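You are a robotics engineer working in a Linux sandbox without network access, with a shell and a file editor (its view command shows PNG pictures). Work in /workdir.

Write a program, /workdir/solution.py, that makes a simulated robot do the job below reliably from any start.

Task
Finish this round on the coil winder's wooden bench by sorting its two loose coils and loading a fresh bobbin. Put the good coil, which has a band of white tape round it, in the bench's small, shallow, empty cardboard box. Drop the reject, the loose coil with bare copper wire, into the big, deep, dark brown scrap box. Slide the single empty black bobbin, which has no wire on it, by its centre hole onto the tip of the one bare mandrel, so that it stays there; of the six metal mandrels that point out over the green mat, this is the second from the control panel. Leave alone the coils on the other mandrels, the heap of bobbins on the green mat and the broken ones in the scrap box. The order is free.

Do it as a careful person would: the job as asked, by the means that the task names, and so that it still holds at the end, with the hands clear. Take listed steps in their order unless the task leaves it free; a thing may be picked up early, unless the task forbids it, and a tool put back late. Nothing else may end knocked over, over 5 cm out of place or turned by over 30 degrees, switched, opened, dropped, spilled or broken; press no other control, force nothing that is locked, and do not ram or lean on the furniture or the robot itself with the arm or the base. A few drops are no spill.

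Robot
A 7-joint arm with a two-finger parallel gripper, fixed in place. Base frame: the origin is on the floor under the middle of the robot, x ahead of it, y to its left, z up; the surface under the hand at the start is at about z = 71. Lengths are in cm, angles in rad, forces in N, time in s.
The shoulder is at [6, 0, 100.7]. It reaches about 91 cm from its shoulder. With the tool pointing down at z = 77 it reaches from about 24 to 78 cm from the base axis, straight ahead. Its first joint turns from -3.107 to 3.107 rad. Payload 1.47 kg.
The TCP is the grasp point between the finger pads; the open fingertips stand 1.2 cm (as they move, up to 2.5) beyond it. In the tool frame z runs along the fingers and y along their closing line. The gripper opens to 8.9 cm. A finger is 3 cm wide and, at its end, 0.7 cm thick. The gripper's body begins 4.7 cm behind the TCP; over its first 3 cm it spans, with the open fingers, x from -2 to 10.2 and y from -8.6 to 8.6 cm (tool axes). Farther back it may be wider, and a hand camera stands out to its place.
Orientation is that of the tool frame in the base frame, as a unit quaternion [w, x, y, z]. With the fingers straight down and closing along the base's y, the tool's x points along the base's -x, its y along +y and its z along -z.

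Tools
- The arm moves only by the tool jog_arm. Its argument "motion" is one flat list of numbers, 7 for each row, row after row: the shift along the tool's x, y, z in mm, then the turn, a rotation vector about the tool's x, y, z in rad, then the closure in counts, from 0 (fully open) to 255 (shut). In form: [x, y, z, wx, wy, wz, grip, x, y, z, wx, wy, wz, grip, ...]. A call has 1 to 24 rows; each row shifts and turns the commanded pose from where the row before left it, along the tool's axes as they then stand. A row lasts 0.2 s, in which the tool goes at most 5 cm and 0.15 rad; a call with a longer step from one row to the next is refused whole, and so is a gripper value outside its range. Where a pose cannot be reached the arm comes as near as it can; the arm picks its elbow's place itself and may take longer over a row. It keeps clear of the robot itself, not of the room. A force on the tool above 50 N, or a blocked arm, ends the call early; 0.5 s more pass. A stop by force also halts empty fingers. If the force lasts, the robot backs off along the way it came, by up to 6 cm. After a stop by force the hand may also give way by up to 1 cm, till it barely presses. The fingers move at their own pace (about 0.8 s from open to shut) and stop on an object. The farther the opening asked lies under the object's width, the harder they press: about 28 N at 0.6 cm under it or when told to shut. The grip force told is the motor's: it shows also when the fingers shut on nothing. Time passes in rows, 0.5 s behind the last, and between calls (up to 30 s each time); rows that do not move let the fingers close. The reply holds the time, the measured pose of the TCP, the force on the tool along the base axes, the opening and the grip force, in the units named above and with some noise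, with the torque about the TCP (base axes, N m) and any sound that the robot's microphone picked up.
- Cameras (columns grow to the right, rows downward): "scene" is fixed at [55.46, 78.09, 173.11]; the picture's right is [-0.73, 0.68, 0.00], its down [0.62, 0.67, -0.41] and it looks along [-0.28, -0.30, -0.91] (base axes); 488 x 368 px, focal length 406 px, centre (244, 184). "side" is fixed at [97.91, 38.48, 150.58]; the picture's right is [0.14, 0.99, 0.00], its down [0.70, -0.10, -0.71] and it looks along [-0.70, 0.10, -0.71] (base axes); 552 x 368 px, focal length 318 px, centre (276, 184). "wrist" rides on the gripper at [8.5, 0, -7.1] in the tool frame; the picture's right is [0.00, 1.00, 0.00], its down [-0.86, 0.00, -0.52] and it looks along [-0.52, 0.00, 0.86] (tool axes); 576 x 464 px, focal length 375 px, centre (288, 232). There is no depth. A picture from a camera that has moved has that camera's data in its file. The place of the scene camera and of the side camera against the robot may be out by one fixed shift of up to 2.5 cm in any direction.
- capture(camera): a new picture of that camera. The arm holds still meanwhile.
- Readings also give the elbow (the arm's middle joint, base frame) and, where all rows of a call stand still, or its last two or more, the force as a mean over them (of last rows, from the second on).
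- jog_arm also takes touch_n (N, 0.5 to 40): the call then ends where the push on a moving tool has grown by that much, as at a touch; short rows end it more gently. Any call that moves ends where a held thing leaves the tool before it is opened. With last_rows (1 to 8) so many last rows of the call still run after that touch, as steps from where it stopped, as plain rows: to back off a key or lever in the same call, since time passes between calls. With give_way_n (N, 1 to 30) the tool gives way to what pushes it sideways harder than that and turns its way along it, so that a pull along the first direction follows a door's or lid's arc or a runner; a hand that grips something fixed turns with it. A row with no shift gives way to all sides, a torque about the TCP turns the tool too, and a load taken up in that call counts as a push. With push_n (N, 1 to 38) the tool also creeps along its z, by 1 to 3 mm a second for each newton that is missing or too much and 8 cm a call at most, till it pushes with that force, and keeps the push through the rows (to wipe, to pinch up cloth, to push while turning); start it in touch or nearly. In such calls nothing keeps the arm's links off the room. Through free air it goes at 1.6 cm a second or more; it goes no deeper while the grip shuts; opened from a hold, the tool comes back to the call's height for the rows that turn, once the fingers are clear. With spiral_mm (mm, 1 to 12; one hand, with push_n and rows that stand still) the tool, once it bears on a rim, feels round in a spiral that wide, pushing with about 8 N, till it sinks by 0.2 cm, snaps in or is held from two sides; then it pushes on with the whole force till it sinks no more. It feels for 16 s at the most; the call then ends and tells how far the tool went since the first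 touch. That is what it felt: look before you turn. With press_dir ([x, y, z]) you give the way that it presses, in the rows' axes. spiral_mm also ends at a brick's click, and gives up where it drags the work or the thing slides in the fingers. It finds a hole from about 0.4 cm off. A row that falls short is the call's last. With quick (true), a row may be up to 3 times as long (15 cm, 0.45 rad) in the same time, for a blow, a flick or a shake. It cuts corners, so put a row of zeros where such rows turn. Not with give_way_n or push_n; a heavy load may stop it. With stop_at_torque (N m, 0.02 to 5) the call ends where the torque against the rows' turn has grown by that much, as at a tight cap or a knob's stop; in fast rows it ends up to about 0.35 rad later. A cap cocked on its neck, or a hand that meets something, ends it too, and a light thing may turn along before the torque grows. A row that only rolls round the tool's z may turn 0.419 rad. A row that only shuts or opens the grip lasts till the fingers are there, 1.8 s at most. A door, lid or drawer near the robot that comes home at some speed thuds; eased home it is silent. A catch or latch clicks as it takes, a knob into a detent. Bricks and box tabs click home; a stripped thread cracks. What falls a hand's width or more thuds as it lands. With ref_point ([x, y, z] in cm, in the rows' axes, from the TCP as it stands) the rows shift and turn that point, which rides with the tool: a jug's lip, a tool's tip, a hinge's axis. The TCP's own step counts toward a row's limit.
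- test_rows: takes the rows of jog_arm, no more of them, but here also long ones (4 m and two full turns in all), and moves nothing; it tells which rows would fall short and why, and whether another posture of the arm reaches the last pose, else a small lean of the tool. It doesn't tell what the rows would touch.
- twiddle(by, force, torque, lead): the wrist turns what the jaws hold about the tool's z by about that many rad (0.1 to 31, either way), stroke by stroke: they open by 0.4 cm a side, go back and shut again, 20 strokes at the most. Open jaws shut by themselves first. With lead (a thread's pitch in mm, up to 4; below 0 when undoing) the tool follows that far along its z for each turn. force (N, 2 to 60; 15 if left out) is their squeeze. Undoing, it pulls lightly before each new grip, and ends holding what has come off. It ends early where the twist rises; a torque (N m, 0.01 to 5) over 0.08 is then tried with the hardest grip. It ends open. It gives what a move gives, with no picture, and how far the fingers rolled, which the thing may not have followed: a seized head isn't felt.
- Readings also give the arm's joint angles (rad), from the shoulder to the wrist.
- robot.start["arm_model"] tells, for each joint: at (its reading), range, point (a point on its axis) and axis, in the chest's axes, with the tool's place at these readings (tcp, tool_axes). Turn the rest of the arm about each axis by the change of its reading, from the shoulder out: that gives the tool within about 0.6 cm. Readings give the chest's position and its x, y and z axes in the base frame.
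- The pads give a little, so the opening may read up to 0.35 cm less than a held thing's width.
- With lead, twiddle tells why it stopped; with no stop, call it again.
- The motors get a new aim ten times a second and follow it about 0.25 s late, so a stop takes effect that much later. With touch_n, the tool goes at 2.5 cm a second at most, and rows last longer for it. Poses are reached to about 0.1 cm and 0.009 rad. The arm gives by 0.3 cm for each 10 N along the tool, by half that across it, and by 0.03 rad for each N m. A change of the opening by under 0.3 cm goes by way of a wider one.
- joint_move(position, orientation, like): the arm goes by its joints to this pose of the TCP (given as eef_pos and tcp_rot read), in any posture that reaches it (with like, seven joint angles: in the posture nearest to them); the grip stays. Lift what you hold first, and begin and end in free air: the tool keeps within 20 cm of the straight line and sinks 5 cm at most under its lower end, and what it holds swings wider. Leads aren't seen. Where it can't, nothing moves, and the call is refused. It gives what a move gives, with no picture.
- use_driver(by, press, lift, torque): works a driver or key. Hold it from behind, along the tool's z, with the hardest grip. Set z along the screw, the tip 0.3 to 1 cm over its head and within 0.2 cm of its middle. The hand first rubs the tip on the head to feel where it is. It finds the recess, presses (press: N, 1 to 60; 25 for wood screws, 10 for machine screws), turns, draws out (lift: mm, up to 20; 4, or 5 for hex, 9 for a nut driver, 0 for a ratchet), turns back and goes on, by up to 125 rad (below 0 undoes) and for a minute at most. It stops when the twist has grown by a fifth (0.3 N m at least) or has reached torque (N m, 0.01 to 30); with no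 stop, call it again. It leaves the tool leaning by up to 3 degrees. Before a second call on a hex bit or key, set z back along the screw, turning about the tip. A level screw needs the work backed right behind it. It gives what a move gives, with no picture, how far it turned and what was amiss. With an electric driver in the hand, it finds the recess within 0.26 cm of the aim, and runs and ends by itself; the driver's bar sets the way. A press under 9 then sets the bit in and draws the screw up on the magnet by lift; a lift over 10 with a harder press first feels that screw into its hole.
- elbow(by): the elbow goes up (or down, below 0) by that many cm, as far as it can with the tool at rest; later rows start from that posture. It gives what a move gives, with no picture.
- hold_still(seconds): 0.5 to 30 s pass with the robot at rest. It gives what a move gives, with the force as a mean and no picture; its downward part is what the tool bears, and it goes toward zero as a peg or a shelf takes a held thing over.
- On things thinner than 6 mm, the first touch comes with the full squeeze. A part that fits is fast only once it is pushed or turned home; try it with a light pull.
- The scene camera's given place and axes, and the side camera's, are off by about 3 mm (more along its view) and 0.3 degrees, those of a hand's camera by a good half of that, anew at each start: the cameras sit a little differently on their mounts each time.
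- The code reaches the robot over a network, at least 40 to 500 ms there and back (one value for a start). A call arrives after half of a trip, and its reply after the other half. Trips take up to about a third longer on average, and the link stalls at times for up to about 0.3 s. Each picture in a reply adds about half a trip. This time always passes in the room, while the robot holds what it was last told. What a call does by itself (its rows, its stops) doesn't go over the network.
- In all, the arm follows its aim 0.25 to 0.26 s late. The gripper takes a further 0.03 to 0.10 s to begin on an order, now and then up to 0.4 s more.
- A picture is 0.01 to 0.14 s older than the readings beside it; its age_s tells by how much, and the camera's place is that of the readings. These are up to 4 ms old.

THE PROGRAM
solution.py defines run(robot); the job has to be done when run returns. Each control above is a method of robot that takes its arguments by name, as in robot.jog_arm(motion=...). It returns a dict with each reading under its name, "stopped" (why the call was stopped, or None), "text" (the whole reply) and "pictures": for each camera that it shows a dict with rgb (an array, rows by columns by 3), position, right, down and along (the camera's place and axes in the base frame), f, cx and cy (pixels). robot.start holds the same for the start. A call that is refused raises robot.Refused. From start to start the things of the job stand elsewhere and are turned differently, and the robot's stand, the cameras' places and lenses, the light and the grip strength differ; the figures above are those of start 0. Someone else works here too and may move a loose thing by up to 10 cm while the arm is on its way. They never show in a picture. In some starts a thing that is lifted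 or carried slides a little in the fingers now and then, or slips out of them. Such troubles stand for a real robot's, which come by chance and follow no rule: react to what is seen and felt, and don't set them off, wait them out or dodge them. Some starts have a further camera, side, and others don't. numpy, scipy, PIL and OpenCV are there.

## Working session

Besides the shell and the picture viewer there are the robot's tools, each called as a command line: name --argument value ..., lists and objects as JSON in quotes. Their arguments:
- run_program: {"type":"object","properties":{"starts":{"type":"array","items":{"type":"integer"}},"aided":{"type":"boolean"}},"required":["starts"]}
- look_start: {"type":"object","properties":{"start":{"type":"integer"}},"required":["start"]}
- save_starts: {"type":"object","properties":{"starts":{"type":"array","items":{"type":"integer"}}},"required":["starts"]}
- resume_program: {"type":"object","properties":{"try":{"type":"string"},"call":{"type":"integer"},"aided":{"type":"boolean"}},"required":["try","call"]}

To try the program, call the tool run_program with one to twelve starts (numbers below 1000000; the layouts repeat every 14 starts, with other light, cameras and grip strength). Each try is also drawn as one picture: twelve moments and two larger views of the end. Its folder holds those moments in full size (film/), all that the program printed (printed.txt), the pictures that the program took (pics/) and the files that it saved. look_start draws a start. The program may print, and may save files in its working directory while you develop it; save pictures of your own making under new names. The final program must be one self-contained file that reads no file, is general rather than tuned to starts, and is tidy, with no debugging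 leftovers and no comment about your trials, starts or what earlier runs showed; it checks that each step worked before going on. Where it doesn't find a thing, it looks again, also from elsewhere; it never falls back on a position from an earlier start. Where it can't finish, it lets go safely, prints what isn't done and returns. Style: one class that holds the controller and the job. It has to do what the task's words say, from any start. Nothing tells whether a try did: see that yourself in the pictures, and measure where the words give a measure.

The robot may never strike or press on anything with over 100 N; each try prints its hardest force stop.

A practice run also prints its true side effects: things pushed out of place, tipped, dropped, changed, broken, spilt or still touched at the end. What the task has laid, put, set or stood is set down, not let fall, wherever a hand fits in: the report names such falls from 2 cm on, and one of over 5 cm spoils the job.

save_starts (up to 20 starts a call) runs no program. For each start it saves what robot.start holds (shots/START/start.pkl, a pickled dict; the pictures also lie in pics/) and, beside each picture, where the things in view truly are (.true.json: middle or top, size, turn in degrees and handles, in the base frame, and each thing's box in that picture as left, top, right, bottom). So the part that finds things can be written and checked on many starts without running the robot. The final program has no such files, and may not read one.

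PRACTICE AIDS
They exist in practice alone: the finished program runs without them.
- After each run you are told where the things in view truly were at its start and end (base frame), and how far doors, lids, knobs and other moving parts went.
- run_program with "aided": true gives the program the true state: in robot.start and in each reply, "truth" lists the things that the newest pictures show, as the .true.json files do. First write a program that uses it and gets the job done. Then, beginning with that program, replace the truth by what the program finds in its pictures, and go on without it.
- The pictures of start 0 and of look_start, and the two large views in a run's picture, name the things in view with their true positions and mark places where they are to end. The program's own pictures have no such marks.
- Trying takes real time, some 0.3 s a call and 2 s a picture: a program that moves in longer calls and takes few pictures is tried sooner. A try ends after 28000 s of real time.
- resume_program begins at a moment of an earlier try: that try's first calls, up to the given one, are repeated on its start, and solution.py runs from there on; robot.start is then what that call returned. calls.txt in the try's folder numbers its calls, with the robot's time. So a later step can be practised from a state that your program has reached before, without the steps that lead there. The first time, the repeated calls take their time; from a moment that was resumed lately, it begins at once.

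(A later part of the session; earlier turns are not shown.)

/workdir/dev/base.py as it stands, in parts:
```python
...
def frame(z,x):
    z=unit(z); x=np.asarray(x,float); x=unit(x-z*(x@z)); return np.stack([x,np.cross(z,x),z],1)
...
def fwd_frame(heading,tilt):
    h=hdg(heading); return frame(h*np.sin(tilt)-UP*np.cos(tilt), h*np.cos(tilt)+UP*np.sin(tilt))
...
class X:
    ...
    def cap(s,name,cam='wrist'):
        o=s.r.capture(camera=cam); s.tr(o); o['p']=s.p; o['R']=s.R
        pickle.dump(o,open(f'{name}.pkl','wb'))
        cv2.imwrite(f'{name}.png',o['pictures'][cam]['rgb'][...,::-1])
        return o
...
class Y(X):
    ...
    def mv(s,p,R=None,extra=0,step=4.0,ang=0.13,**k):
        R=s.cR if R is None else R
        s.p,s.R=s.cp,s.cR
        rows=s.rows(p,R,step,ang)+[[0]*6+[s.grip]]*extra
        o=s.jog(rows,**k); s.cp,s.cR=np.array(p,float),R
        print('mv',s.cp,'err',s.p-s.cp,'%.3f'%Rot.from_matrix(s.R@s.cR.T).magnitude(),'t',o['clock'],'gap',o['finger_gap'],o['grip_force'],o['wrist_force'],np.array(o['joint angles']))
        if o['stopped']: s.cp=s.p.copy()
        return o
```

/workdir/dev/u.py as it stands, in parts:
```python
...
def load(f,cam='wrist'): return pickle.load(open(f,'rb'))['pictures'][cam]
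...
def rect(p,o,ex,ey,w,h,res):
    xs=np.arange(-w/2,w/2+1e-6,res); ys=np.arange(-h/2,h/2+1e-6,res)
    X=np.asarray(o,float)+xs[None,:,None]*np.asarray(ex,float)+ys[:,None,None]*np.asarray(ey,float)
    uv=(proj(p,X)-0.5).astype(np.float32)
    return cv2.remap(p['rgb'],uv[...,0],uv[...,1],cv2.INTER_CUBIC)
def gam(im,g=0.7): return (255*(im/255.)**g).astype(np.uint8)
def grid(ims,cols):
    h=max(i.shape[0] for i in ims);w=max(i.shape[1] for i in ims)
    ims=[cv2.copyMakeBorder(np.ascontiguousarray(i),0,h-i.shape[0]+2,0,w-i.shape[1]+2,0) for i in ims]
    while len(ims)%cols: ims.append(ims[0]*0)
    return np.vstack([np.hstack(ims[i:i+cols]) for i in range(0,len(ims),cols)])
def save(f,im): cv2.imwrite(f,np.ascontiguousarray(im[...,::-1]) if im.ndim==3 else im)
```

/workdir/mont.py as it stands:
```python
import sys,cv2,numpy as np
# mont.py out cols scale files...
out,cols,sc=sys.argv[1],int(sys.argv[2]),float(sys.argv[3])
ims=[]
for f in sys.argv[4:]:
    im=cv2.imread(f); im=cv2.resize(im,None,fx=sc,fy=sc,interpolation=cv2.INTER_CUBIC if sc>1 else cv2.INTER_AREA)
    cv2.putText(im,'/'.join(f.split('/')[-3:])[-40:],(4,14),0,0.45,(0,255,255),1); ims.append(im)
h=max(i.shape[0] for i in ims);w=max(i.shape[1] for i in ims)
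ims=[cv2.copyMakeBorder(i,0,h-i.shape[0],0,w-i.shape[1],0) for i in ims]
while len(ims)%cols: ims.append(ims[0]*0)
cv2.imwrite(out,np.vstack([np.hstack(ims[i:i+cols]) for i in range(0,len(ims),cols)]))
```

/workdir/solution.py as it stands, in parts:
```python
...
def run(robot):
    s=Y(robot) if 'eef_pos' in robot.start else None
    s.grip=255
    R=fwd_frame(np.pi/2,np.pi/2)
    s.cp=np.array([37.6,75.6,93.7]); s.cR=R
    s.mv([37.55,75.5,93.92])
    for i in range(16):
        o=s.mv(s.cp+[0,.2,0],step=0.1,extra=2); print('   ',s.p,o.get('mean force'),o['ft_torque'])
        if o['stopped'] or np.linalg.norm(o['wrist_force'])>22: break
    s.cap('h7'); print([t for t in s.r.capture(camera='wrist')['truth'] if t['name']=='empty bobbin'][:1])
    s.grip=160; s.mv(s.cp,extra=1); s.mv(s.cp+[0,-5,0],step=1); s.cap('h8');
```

resume_program --try "006_start0" --call 15 --aided true

```text
start 0: the program ran to its end; ended at 41 s after 18 calls; force stops 0; side effects: none; picture: runs/007_start0/film.png
truly, at the start (base frame, cm): taped coil middle [37.8, 61.4, 71.9], turned -130.0 degrees; empty packing box middle [62.8, 42.0, 74.5], turned 169.0 degrees; loosely wound reject coil middle [20.6, 49.4, 71.9], turned 113.0 degrees; brown scrap box middle [10.2, 72.2, 78.0], turned -97.0 degrees; empty bobbin middle [32.7, 40.2, 71.9], turned 53.0 degrees; second side A mandrel top [37.6, 79.8, 94.1], turned 0.0 degrees
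truly, at the end (base frame, cm): taped coil middle [37.8, 61.4, 71.9], turned -130.0 degrees; empty packing box middle [62.8, 42.0, 74.5], turned 169.0 degrees; loosely wound reject coil middle [20.6, 49.4, 71.9], turned 113.0 degrees; brown scrap box middle [10.2, 72.2, 78.0], turned -97.0 degrees; empty bobbin middle [37.6, 78.9, 93.6], turned 0.0 degrees; second side A mandrel top [37.6, 79.8, 94.1], turned 0.0 degrees; wound coil middle [27.6, 79.8, 93.7], turned 0.0 degrees; wound coil middle [47.6, 79.8, 93.7], turned 0.0 degrees; tape strip end middle [38.2, 77.5, 80.3], turned to 61.6 degrees (shut 0.0, open 110.0); tape strip length middle [36.9, 76.9, 80.0], turned to -0.0 degrees (shut 0.0, open 110.0); tape strip length middle [35.4, 77.0, 80.0], turned to -0.0 degrees (shut 0.0, open 110.0); tape strip length middle [39.9, 76.8, 80.0], turned to 0.0 degrees (shut 0.0, open 110.0); tape strip length middle [33.9, 76.8, 80.0], turned to -0.1 degrees (shut 0.0, open 110.0); tape strip end middle [36.7, 78.2, 80.0], turned to -0.0 degrees (shut 0.0, open 110.0); tape strip end middle [33.7, 77.7, 80.2], turned to 29.8 degrees (shut 0.0, open 110.0); tape strip end middle [35.2, 78.2, 80.0], turned to -0.0 degrees (shut 0.0, open 110.0)
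truly, parts that move: tape strip length turns from 0 (shut) to 110 (open) degrees: -0.1 at the start, -0.1 to -0.1 on the way, -0.1 at the end; tape strip length turns from 0 (shut) to 110 (open) degrees: -0.1 at the start, -0.1 to -0.1 on the way, -0.1 at the end; tape strip length turns from 0 (shut) to 110 (open) degrees: -0.1 at the start, -0.1 to -0.1 on the way, -0.1 at the end; tape strip length turns from 0 (shut) to 110 (open) degrees: -0.1 at the start, -0.1 to -0.1 on the way, -0.1 at the end; tape strip length turns from 0 (shut) to 110 (open) degrees: -0.1 at the start, -0.1 to -0.1 on the way, -0.1 at the end; tape strip length turns from 0 (shut) to 110 (open) degrees: 0.1 at the start, 0.1 to 0.1 on the way, 0.1 at the end; tape strip length turns from 0 (shut) to 110 (open) degrees: 0.1 at the start, 0.1 to 0.1 on the way, 0.1 at the end; tape strip length turns from 0 (shut) to 110 (open) degrees: -0 at the start, -0 to -0 on the way, -0 at the end
0.01  1.33  2.42  0.79 -2.58]
    [37.61 75.85 93.96] [-0.16, -0.09, 0.21] [-0.05, 0.04, -0.02]
mv [37.55 76.1  93.92] err [-0.01 -0.05  0.1 ] 0.005 t 22.2 gap 2.56 28.6 [0.5, 0.7, 0.2] [ 1.09  0.9  -0.01  1.32  2.42  0.79 -2.58]
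    [37.54 76.05 94.02] [0.17, -0.18, 0.62] [0.02, 0.03, 0.0]
mv [37.55 76.3  93.92] err [ 0.01 -0.06  0.13] 0.006 t 23.8 gap 2.56 28.1 [1.4, -0.8, 2.1] [ 1.09  0.91 -0.01  1.3   2.42  0.78 -2.58]
    [37.56 76.24 94.05] [0.4, -1.89, 2.55] [0.1, -0.01, -0.01]
mv [37.55 76.5  93.92] err [ 0.03 -0.21  0.16] 0.006 t 25.4 gap 2.56 28.2 [0.2, -7.3, 2.7] [ 1.09  0.91 -0.01  1.3   2.42  0.78 -2.58]
    [37.58 76.29 94.08] [-0.17, -6.39, 3.25] [0.08, 0.02, 0.04]
mv [37.55 76.7  93.92] err [ 0.02 -0.28  0.14] 0.006 t 26.9 gap 2.56 28.0 [0.0, -8.6, 3.3] [ 1.09  0.91 -0.01  1.29  2.42  0.78 -2.57]
    [37.57 76.42 94.06] [-0.82, -9.22, 3.47] [0.1, 0.04, 0.03]
mv [37.55 76.9  93.92] err [ 0.05 -0.44  0.09] 0.002 t 28.5 gap 2.56 28.0 [-2.3, -11.9, 3.3] [ 1.09  0.92 -0.01  1.29  2.41  0.78 -2.57]
    [37.6  76.46 94.01] [-2.64, -11.97, 3.74] [0.09, 0.02, 0.05]
mv [37.55 77.1  93.92] err [ 0.08 -0.45 -0.08] 0.005 t 30.1 gap 2.56 27.7 [-2.6, -12.8, 2.3] [ 1.09  0.93 -0.01  1.27  2.41  0.77 -2.57]
    [37.63 76.65 93.84] [-2.59, -13.02, 2.2] [0.01, 0.0, 0.05]
mv [37.55 77.3  93.92] err [ 0.08 -0.5  -0.18] 0.008 t 31.6 gap 2.56 27.8 [-2.4, -15.6, 2.4] [ 1.09  0.93 -0.01  1.26  2.41  0.76 -2.56]
    [37.63 76.8  93.74] [-3.09, -14.08, 1.49] [0.04, 0.03, 0.08]
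mv [37.55 77.5  93.92] err [ 0.09 -0.64 -0.24] 0.011 t 33.2 gap 2.56 27.8 [-2.8, -16.2, 0.9] [ 1.1   0.94 -0.01  1.26  2.41  0.76 -2.56]
    [37.64 76.86 93.68] [-2.78, -16.67, 1.22] [-0.03, -0.02, 0.07]
mv [37.55 77.7  93.92] err [ 0.1  -0.72 -0.27] 0.008 t 34.7 gap 2.56 28.2 [-4.4, -19.8, 2.8] [ 1.1   0.94 -0.01  1.25  2.41  0.76 -2.56]
    [37.65 76.98 93.65] [-4.54, -20.13, 2.14] [0.0, 0.05, 0.1]
mv [37.55 77.9  93.92] err [ 0.09 -0.77 -0.29] 0.012 t 36.3 gap 2.56 27.8 [-6.0, -24.5, 1.7] [ 1.1   0.95 -0.01  1.24  2.4   0.75 -2.55]
    [37.64 77.13 93.63] [-6.27, -24.98, 2.53] [-0.02, 0.02, 0.16]
[{'name': 'empty bobbin', 'centre': [37.6, 78.9, 93.5], 'size': [2.6, 2.4, 1.9], 'yaw': 0.0, 'tilt': 103, 'foot_top_z': [92.1, 94.9]}]
mv [37.55 77.9  93.92] err [ 0.08 -0.77 -0.28] 0.018 t 39.0 gap 3.35 0.1 [0.5, 0.0, 1.1] [ 1.1   0.94 -0.01  1.24  2.4   0.74 -2.55]
mv [37.55 72.9  93.92] err [-0.09  0.04  0.14] 0.006 t 40.6 gap 3.35 0.1 [1.1, 1.1, -0.9] [ 1.05  0.8   0.    1.49  2.42  0.85 -2.62]
```

```bash
cd /workdir; tail -3 runs/007_start0/calls.txt; cat > dev/e5.py <<'E'
def run(robot):
    s=Y(robot)
    R=fwd_frame(np.pi/2,np.pi/2)
    s.cp=np.array([37.55,72.9,93.92]); s.cR=R
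    s.grip=255; s.mv(s.cp,extra=1); s.cap('a')
    s.mv([37.6,75.0,93.7])
    for i in range(16):
        o=s.mv(s.cp+[0,.2,0],step=0.1,extra=2); print('   ',s.p,o.get('mean force'),o['ft_torque'])
        if o['stopped'] or np.linalg.norm(o['wrist_force'])>22: break
    s.cap('h7')
    s.mv(s.cp+[0,-5,0],step=1); s.cap('h8'); print([t for t in s.r.capture(camera='wrist')['truth'] if t['name']=='empty bobbin'][:1])
E
sed -i "s/        print('mv',s.cp,'err'/        if not getattr(s,'quiet',0): print('mv',s.cp,'err'/" dev/base.py; sed -i "s/    s=Y(robot)$/    s=Y(robot); s.quiet=1/" dev/e5.py
cat dev/base.py dev/e5.py > solution.py
```

```text
31 39.0 s jog_arm
32 40.6 s jog_arm
33 40.6 s capture
```

resume_program --try "007_start0" --call 32 --aided true

```text
start 0: the program ran to its end; ended at 60 s after 17 calls; force stops 0; side effects: none; picture: runs/008_start0/film.png
truly, at the start (base frame, cm): taped coil middle [37.8, 61.4, 71.9], turned -130.0 degrees; empty packing box middle [62.8, 42.0, 74.5], turned 169.0 degrees; loosely wound reject coil middle [20.6, 49.4, 71.9], turned 113.0 degrees; brown scrap box middle [10.2, 72.2, 78.0], turned -97.0 degrees; empty bobbin middle [32.7, 40.2, 71.9], turned 53.0 degrees; second side A mandrel top [37.6, 79.8, 94.1], turned 0.0 degrees
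truly, at the end (base frame, cm): taped coil middle [37.8, 61.4, 71.9], turned -130.0 degrees; empty packing box middle [62.8, 42.0, 74.5], turned 169.0 degrees; loosely wound reject coil middle [20.6, 49.4, 71.9], turned 113.0 degrees; brown scrap box middle [10.2, 72.2, 78.0], turned -97.0 degrees; empty bobbin middle [37.6, 79.9, 93.7], turned 0.0 degrees; second side A mandrel top [37.6, 79.8, 94.1], turned 0.0 degrees; wound coil middle [27.6, 79.8, 93.7], turned 0.0 degrees; wound coil middle [47.6, 79.8, 93.7], turned 0.0 degrees; tape strip length middle [36.9, 76.9, 80.0], turned to -0.0 degrees (shut 0.0, open 110.0); tape strip end middle [30.8, 78.0, 80.1], turned to 9.2 degrees (shut 0.0, open 110.0); tape strip end middle [44.1, 78.2, 80.0], turned to -0.0 degrees (shut 0.0, open 110.0); tape strip length middle [29.6, 76.9, 80.0], turned to -0.2 degrees (shut 0.0, open 110.0); tape strip end middle [45.6, 77.5, 80.3], turned to 53.2 degrees (shut 0.0, open 110.0); tape strip length middle [45.7, 76.7, 80.0], turned to 0.0 degrees (shut 0.0, open 110.0); tape strip end middle [29.4, 78.0, 80.2], turned to 23.2 degrees (shut 0.0, open 110.0); tape strip length middle [28.2, 76.7, 80.0], turned to 0.0 degrees (shut 0.0, open 110.0)
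truly, parts that move: tape strip end turns from 0 (shut) to 110 (open) degrees: 61.6 at the start, 61.6 to 61.6 on the way, 61.6 at the end; tape strip length turns from 0 (shut) to 110 (open) degrees: 0 at the start, 0 to 0 on the way, 0 at the end; tape strip length turns from 0 (shut) to 110 (open) degrees: -0 at the start, -0 to -0 on the way, -0 at the end; tape strip length turns from 0 (shut) to 110 (open) degrees: 0 at the start, 0 to 0 on the way, 0 at the end; tape strip length turns from 0 (shut) to 110 (open) degrees: -0 at the start, -0 to -0 on the way, -0 at the end; tape strip end turns from 0 (shut) to 110 (open) degrees: -0 at the start, -0 to -0 on the way, -0 at the end; tape strip end turns from 0 (shut) to 110 (open) degrees: -0 at the start, -0 to -0 on the way, -0 at the end; tape strip end turns from 0 (shut) to 110 (open) degrees: -0 at the start, -0 to -0 on the way, -0 at the end
    [37.65 75.27 93.77] [-0.94, -1.33, 0.25] [0.04, 0.01, 0.01]
    [37.7  75.36 93.85] [-1.8, -6.51, 2.63] [0.09, 0.01, 0.04]
    [37.72 75.49 93.95] [-1.88, -9.11, 3.8] [0.11, -0.01, 0.07]
    [37.73 75.54 93.95] [-2.85, -12.35, 3.82] [0.15, -0.01, 0.07]
    [37.73 75.63 93.94] [-4.18, -17.26, 4.99] [0.18, -0.01, 0.13]
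    [37.7  75.76 93.95] [-5.38, -19.83, 4.76] [0.12, -0.02, 0.14]
    [37.7  75.99 93.95] [-5.03, -18.56, 4.48] [0.11, -0.02, 0.12]
    [37.67 76.34 93.98] [-4.68, -17.17, 4.42] [0.06, 0.02, 0.09]
    [37.65 76.52 93.97] [-4.39, -14.45, 4.82] [0.08, 0.01, 0.11]
    [37.66 76.52 93.97] [-6.61, -21.23, 6.07] [0.09, 0.0, 0.18]
[{'name': 'empty bobbin', 'centre': [37.6, 79.9, 93.7], 'size': [2.6, 2.4, 1.9], 'yaw': 0.0, 'tilt': 90, 'foot_top_z': [92.5, 94.9]}]
```

```bash
cd /workdir; python3 -c "
import sys; sys.path.insert(0,'dev')
from u import *
ims=[]
for k in ['007_start0/h7','007_start0/h8','008_start0/a','008_start0/h7','008_start0/h8']:
    p=load(f'runs/{k}.pkl')
    ims.append(cv2.resize(gam(p['rgb'][170:385,198:378],0.5),None,fx=3.3,fy=3.3,interpolation=cv2.INTER_CUBIC))
save('pics/a.png',grid(ims,3))
"
```

```text
(no output)
```

View /workdir/pics/a.png

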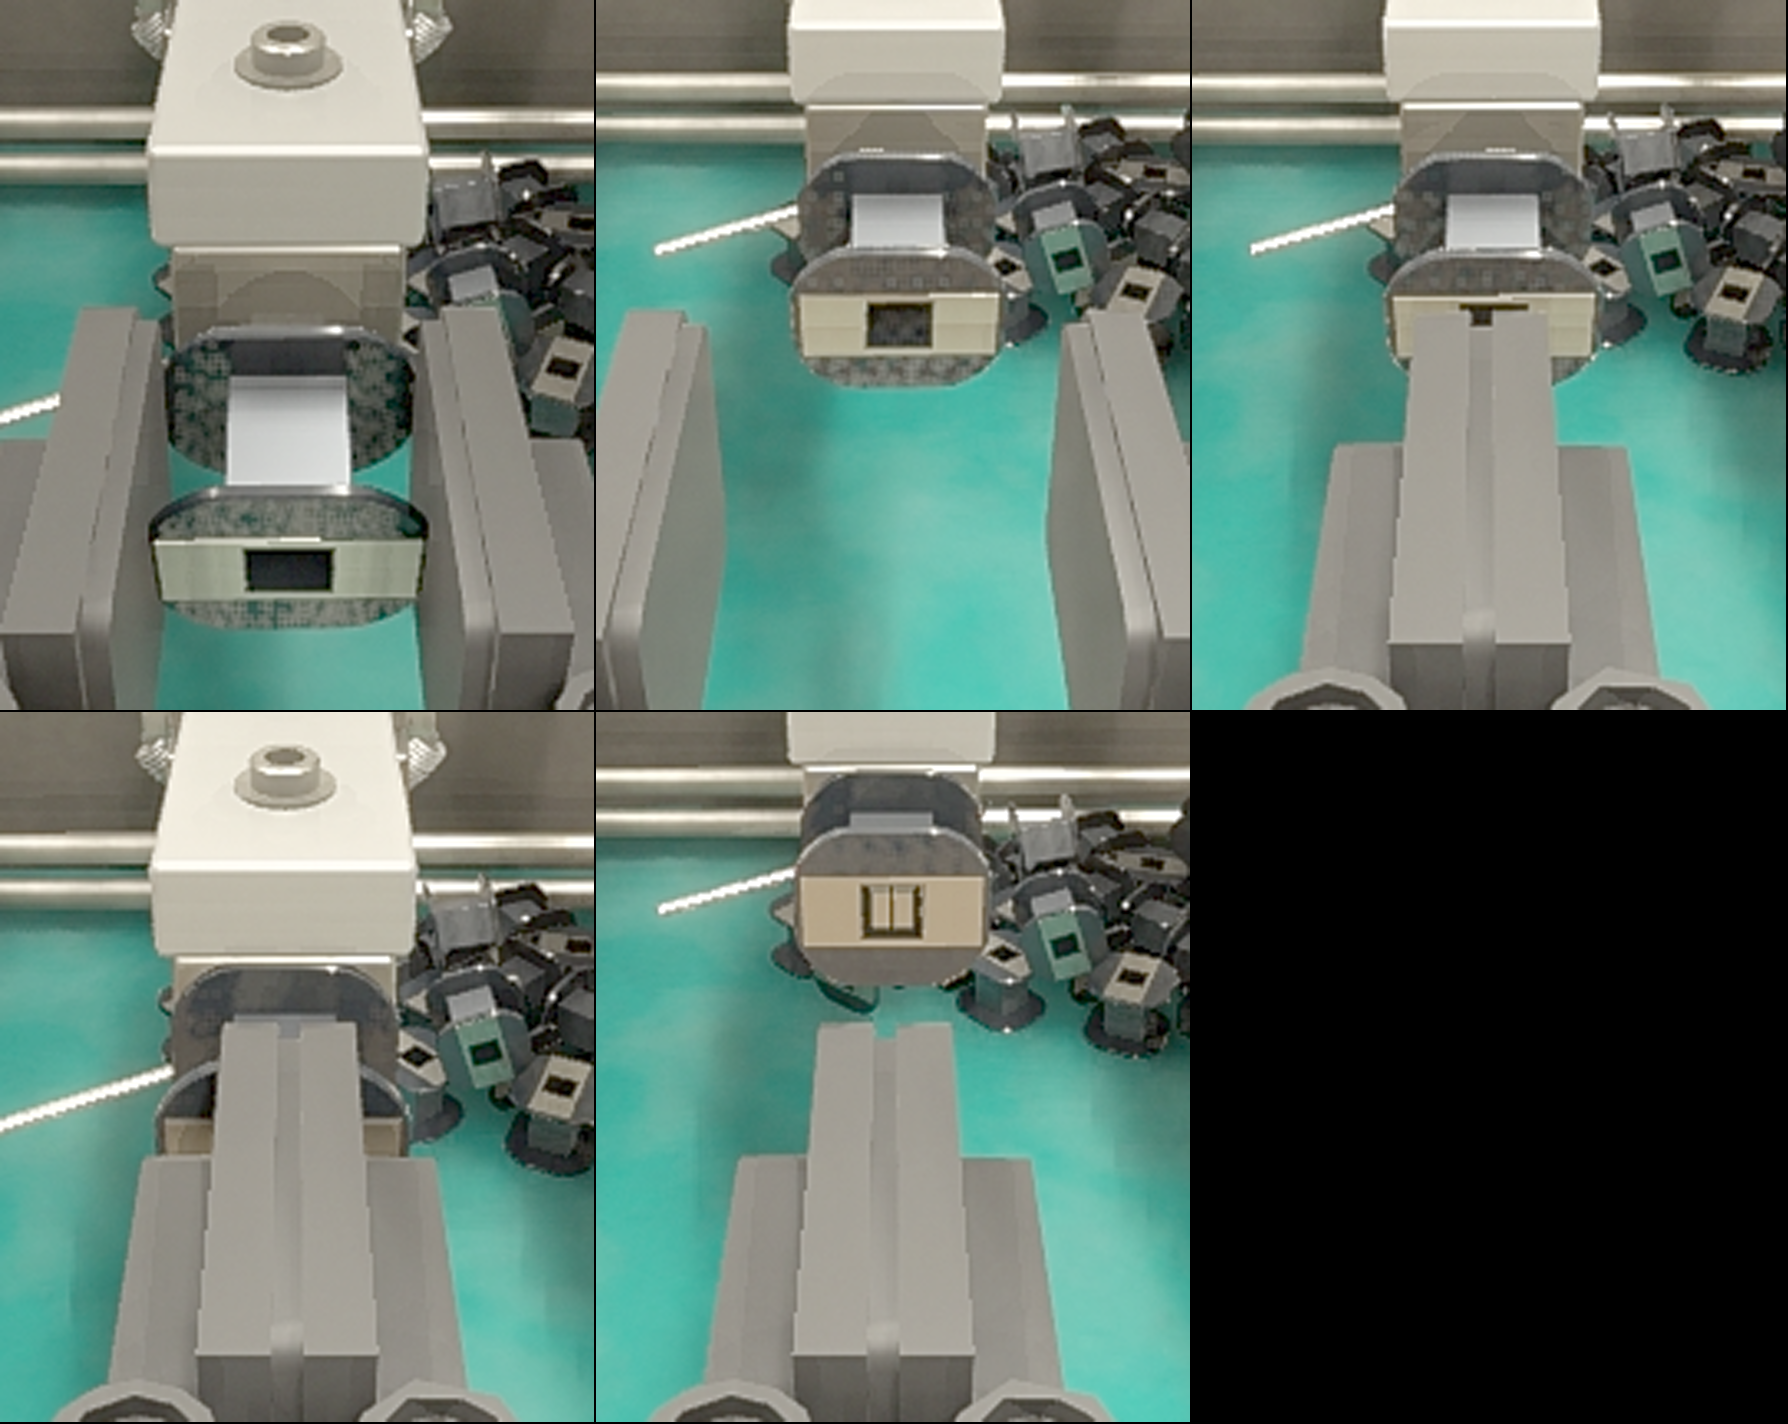

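```bash
cd /workdir; cat > dev/e6.py <<'E'
def run(robot):
    s=Y(robot); s.quiet=0
    sd=robot.start['pictures']['side']
    c=sd['position']+sd['along']*42
    a=sd['along']; r=sd['right']; d=sd['down']
    s.grip=128
    s.mv([45,35,112])
    o=robot.test_rows(motion=[0,0,0,0,0,3.0,0]); print({k:v for k,v in o.items() if k!='truth'})
    o=robot.test_rows(motion=[0,0,0,0,0,-3.0,0,0,0,0,0,0,-1.0,0]); print({k:v for k,v in o.items() if k!='truth'})
    o=robot.test_rows(motion=[-600,0,0,0,0,0,0]); print({k:v for k,v in o.items() if k!='truth'})
    R=frame(d,a); s.mv(c+d*8,R); s.cap('g0','side')
    s.grip=183; s.mv(s.cp,extra=1); s.cap('g1','side')
    R=frame(d,-r); s.mv(c+d*8,R); s.cap('g2','side')
    s.grip=0
    H=np.pi/2
    s.mv([50,45,112],fwd_frame(H,0.55)); s.cap('s0')
    s.mv([15,50,112],fwd_frame(H,0.55)); s.cap('s1')
    s.mv([15,58,106],fwd_frame(H,1.0)); s.cap('s2')
    s.mv([25,55,100],fwd_frame(H+0.3,1.3)); s.cap('s3')
    s.mv([10,66,100],fwd_frame(H,0.4)); s.cap('s4')
    s.mv([35,50,100],fwd_frame(H,0.5))
    s.mv([55,42,95],fwd_frame(0.6,0.5)); s.cap('s5')
    s.mv([40,50,80],fwd_frame(H,1.0)); s.cap('s6')
E
cat dev/base.py dev/e6.py > solution.py
```

```text
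(no output)
```

run_program --starts '[0]'

```text
start 0: the program ran to its end; ended at 23 s after 25 calls; force stops 0; side effects: none; picture: runs/009_start0/film.png
truly, at the start (base frame, cm): taped coil middle [37.8, 61.4, 71.9], turned -130.0 degrees; empty packing box middle [62.8, 42.0, 74.5], turned 169.0 degrees; loosely wound reject coil middle [20.6, 49.4, 71.9], turned 113.0 degrees; brown scrap box middle [10.2, 72.2, 78.0], turned -97.0 degrees; empty bobbin middle [32.7, 40.2, 71.9], turned 53.0 degrees; second side A mandrel top [37.6, 79.8, 94.1], turned 0.0 degrees
truly, at the end (base frame, cm): taped coil middle [37.8, 61.4, 71.9], turned -130.0 degrees; empty packing box middle [62.8, 42.0, 74.5], turned 169.0 degrees; brown scrap box middle [10.2, 72.2, 78.0], turned -97.0 degrees; empty bobbin middle [32.7, 40.2, 71.9], turned 53.0 degrees; second side A mandrel top [37.6, 79.8, 94.1], turned 0.0 degrees; wound coil middle [47.6, 79.8, 93.7], turned 0.0 degrees; wound coil middle [57.6, 79.8, 93.7], turned 0.0 degrees; turret handle middle [54.2, 91.7, 97.3], turned to 0.0 degrees (shut 0.0, open 180.0); wound coil middle [27.6, 79.8, 93.7], turned 0.0 degrees; wound coil middle [67.6, 79.8, 93.7], turned 0.0 degrees; tape strip end middle [51.2, 78.1, 80.0], turned to -0.0 degrees (shut 0.0, open 110.0); wound coil middle [47.6, 103.5, 100.7], turned 0.0 degrees; empty bobbin middle [52.4, 89.4, 83.1], turned 136.0 degrees; empty bobbin middle [55.4, 85.5, 80.9], turned -137.0 degrees; empty bobbin middle [50.9, 87.8, 80.9], turned -57.0 degrees; wound coil middle [37.6, 103.5, 100.7], turned 0.0 degrees
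truly, parts that move: turret handle turns from 0 (shut) to 180 (open) degrees: 0 at the start, 0 to 0 on the way, 0 at the end; tape strip end turns from 0 (shut) to 110 (open) degrees: -0 at the start, -0 to -0 on the way, -0 at the end
mv [ 45.  35. 112.] err [-0.15 -0.07 -0.11] 0.002 t 2.7 gap 4.46 0.0 [0.1, -0.3, -0.8] [ 1.13  0.2  -0.46  1.38  0.09  1.58 -2.47]
{'stopped': None, 'text': 'every row is in reach', 'every row is in reach': '', 'pictures': {}}
{'stopped': None, 'text': 'would fall short: row 1, 2 (row 1: joint 7 at its end (1 is at the shoulder); short by 0.0 cm and 1.641 rad; another posture of the arm reaches the last pose)', 'would fall short': 'row 1, 2 (row 1: joint 7 at its end (1 is at the shoulder); short by 0.0 cm and 1.641 rad; another posture of the arm reaches the last pose)', 'pictures': {}}
{'stopped': None, 'text': 'would fall short: row 1 (row 1: the arm is stretched; short by 48.2 cm and 0.0 rad; no clear posture reaches the last pose from here)', 'would fall short': 'row 1 (row 1: the arm is stretched; short by 48.2 cm and 0.0 rad; no clear posture reaches the last pose from here)', 'pictures': {}}
mv [ 74.03  41.94 115.28] err [-4.66 -1.35 -0.63] 0.124 t 4.9 gap 4.46 0.0 [-0.1, 0.0, 0.5] [ 0.84  0.92 -0.56  0.45  0.01  1.33 -2.43]
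mv [ 74.03  41.94 115.28] err [-4.64 -1.32 -0.65] 0.123 t 6.3 gap 2.5 0.1 [-0.7, -0.4, -1.3] [ 0.84  0.92 -0.56  0.45  0.01  1.32 -2.43]
mv [ 74.03  41.94 115.28] err [-4.8  -1.34 -0.73] 0.681 t 9.2 gap 2.5 0.0 [0.3, 0.8, -0.2] [ 0.47  0.95  1.03  0.51 -1.39  1.51 -3.06]
mv [ 50.  45. 112.] err [17.44 -3.2   2.83] 2.879 t 10.5 gap 8.86 0.0 [0.5, -0.6, 0.0] [ 0.15  0.88  1.33  1.01 -1.6   1.44 -3.06]
mv [ 15.  50. 112.] err [52.56 -8.42  3.08] 2.879 t 11.4 gap 8.86 0.1 [-0.1, 0.4, -0.4] [ 0.15  0.88  1.33  1.   -1.6   1.44 -3.06]
mv [ 15.  58. 106.] err [ 52.6  -16.45   8.94] 3.079 t 12.2 gap 8.86 0.1 [0.9, -0.4, -0.3] [ 0.15  0.85  1.29  1.   -1.56  1.42 -3.06]
mv [ 25.  55. 100.] err [ 42.31 -12.48  14.42] 3.022 t 13.9 gap 8.86 0.0 [-0.4, -0.6, 0.3] [ 0.25  0.84  1.18  0.95 -1.54  1.43 -3.06]
mv [ 10.  66. 100.] err [ 66.96 -29.82  11.94] 2.940 t 16.5 gap 8.86 0.1 [-0.1, -0.1, -0.1] [-0.33  1.03  1.36  1.29 -1.59  0.56 -3.06]
mv [ 35.  50. 100.] err [21.35  7.43 13.08] 2.940 t 19.5 gap 8.86 0.0 [0.2, -0.4, 0.2] [ 0.14  0.81  1.28  1.35 -1.67  0.96 -2.58]
mv [55. 42. 95.] err [-10.37  33.92  14.1 ] 2.939 t 21.9 gap 8.86 0.1 [0.4, 0.5, -1.6] [ 0.64  1.16  1.3   0.84 -1.6   0.79 -1.98]
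mv [40. 50. 80.] err [ 7.57 25.39 28.92] 2.398 t 23.3 gap 8.86 0.1 [-0.3, 0.0, -1.1] [ 0.96  1.26  1.34  0.27 -1.52  0.94 -2.41]
```

```bash
cd /workdir/runs/009_start0; head -c 2500 printed.txt | head -5; python3 ../../mont.py ../../pics/a.png 3 1.1 s?.png; cd ../..;  python3 -c "
import sys; sys.path.insert(0,'dev')
from u import *
ims=[]
for k,ax in (('g0',1),('g1',1),('g2',0)):
    o=pickle.load(open(f'runs/009_start0/{k}.pkl','rb')); p=o['pictures']['side']
    im=gam(rect(p,o['p']-o['R'][:,2]*10,o['R'][:,ax],o['R'][:,2],26,32,0.04)).copy()
    for t in range(-12,13,2): cv2.line(im,(int((t+13)*25),0),(int((t+13)*25),800),(255,0,0) if t==0 else (0,200,255))
    for t in range(-26,7,2): cv2.line(im,(0,int((t+26)*25)),(650,int((t+26)*25)),(255,0,0) if t==0 else (0,200,255))
    ims.append(im)
save('pics/b.png',grid(ims,3))
"
```

```text
mv [ 45.  35. 112.] err [-0.15 -0.07 -0.11] 0.002 t 2.7 gap 4.46 0.0 [0.1, -0.3, -0.8] [ 1.13  0.2  -0.46  1.38  0.09  1.58 -2.47]
{'stopped': None, 'text': 'every row is in reach', 'every row is in reach': '', 'pictures': {}}
{'stopped': None, 'text': 'would fall short: row 1, 2 (row 1: joint 7 at its end (1 is at the shoulder); short by 0.0 cm and 1.641 rad; another posture of the arm reaches the last pose)', 'would fall short': 'row 1, 2 (row 1: joint 7 at its end (1 is at the shoulder); short by 0.0 cm and 1.641 rad; another posture of the arm reaches the last pose)', 'pictures': {}}
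{'stopped': None, 'text': 'would fall short: row 1 (row 1: the arm is stretched; short by 48.2 cm and 0.0 rad; no clear posture reaches the last pose from here)', 'would fall short': 'row 1 (row 1: the arm is stretched; short by 48.2 cm and 0.0 rad; no clear posture reaches the last pose from here)', 'pictures': {}}
mv [ 74.03  41.94 115.28] err [-4.66 -1.35 -0.63] 0.124 t 4.9 gap 4.46 0.0 [-0.1, 0.0, 0.5] [ 0.84  0.92 -0.56  0.45  0.01  1.33 -2.43]
```

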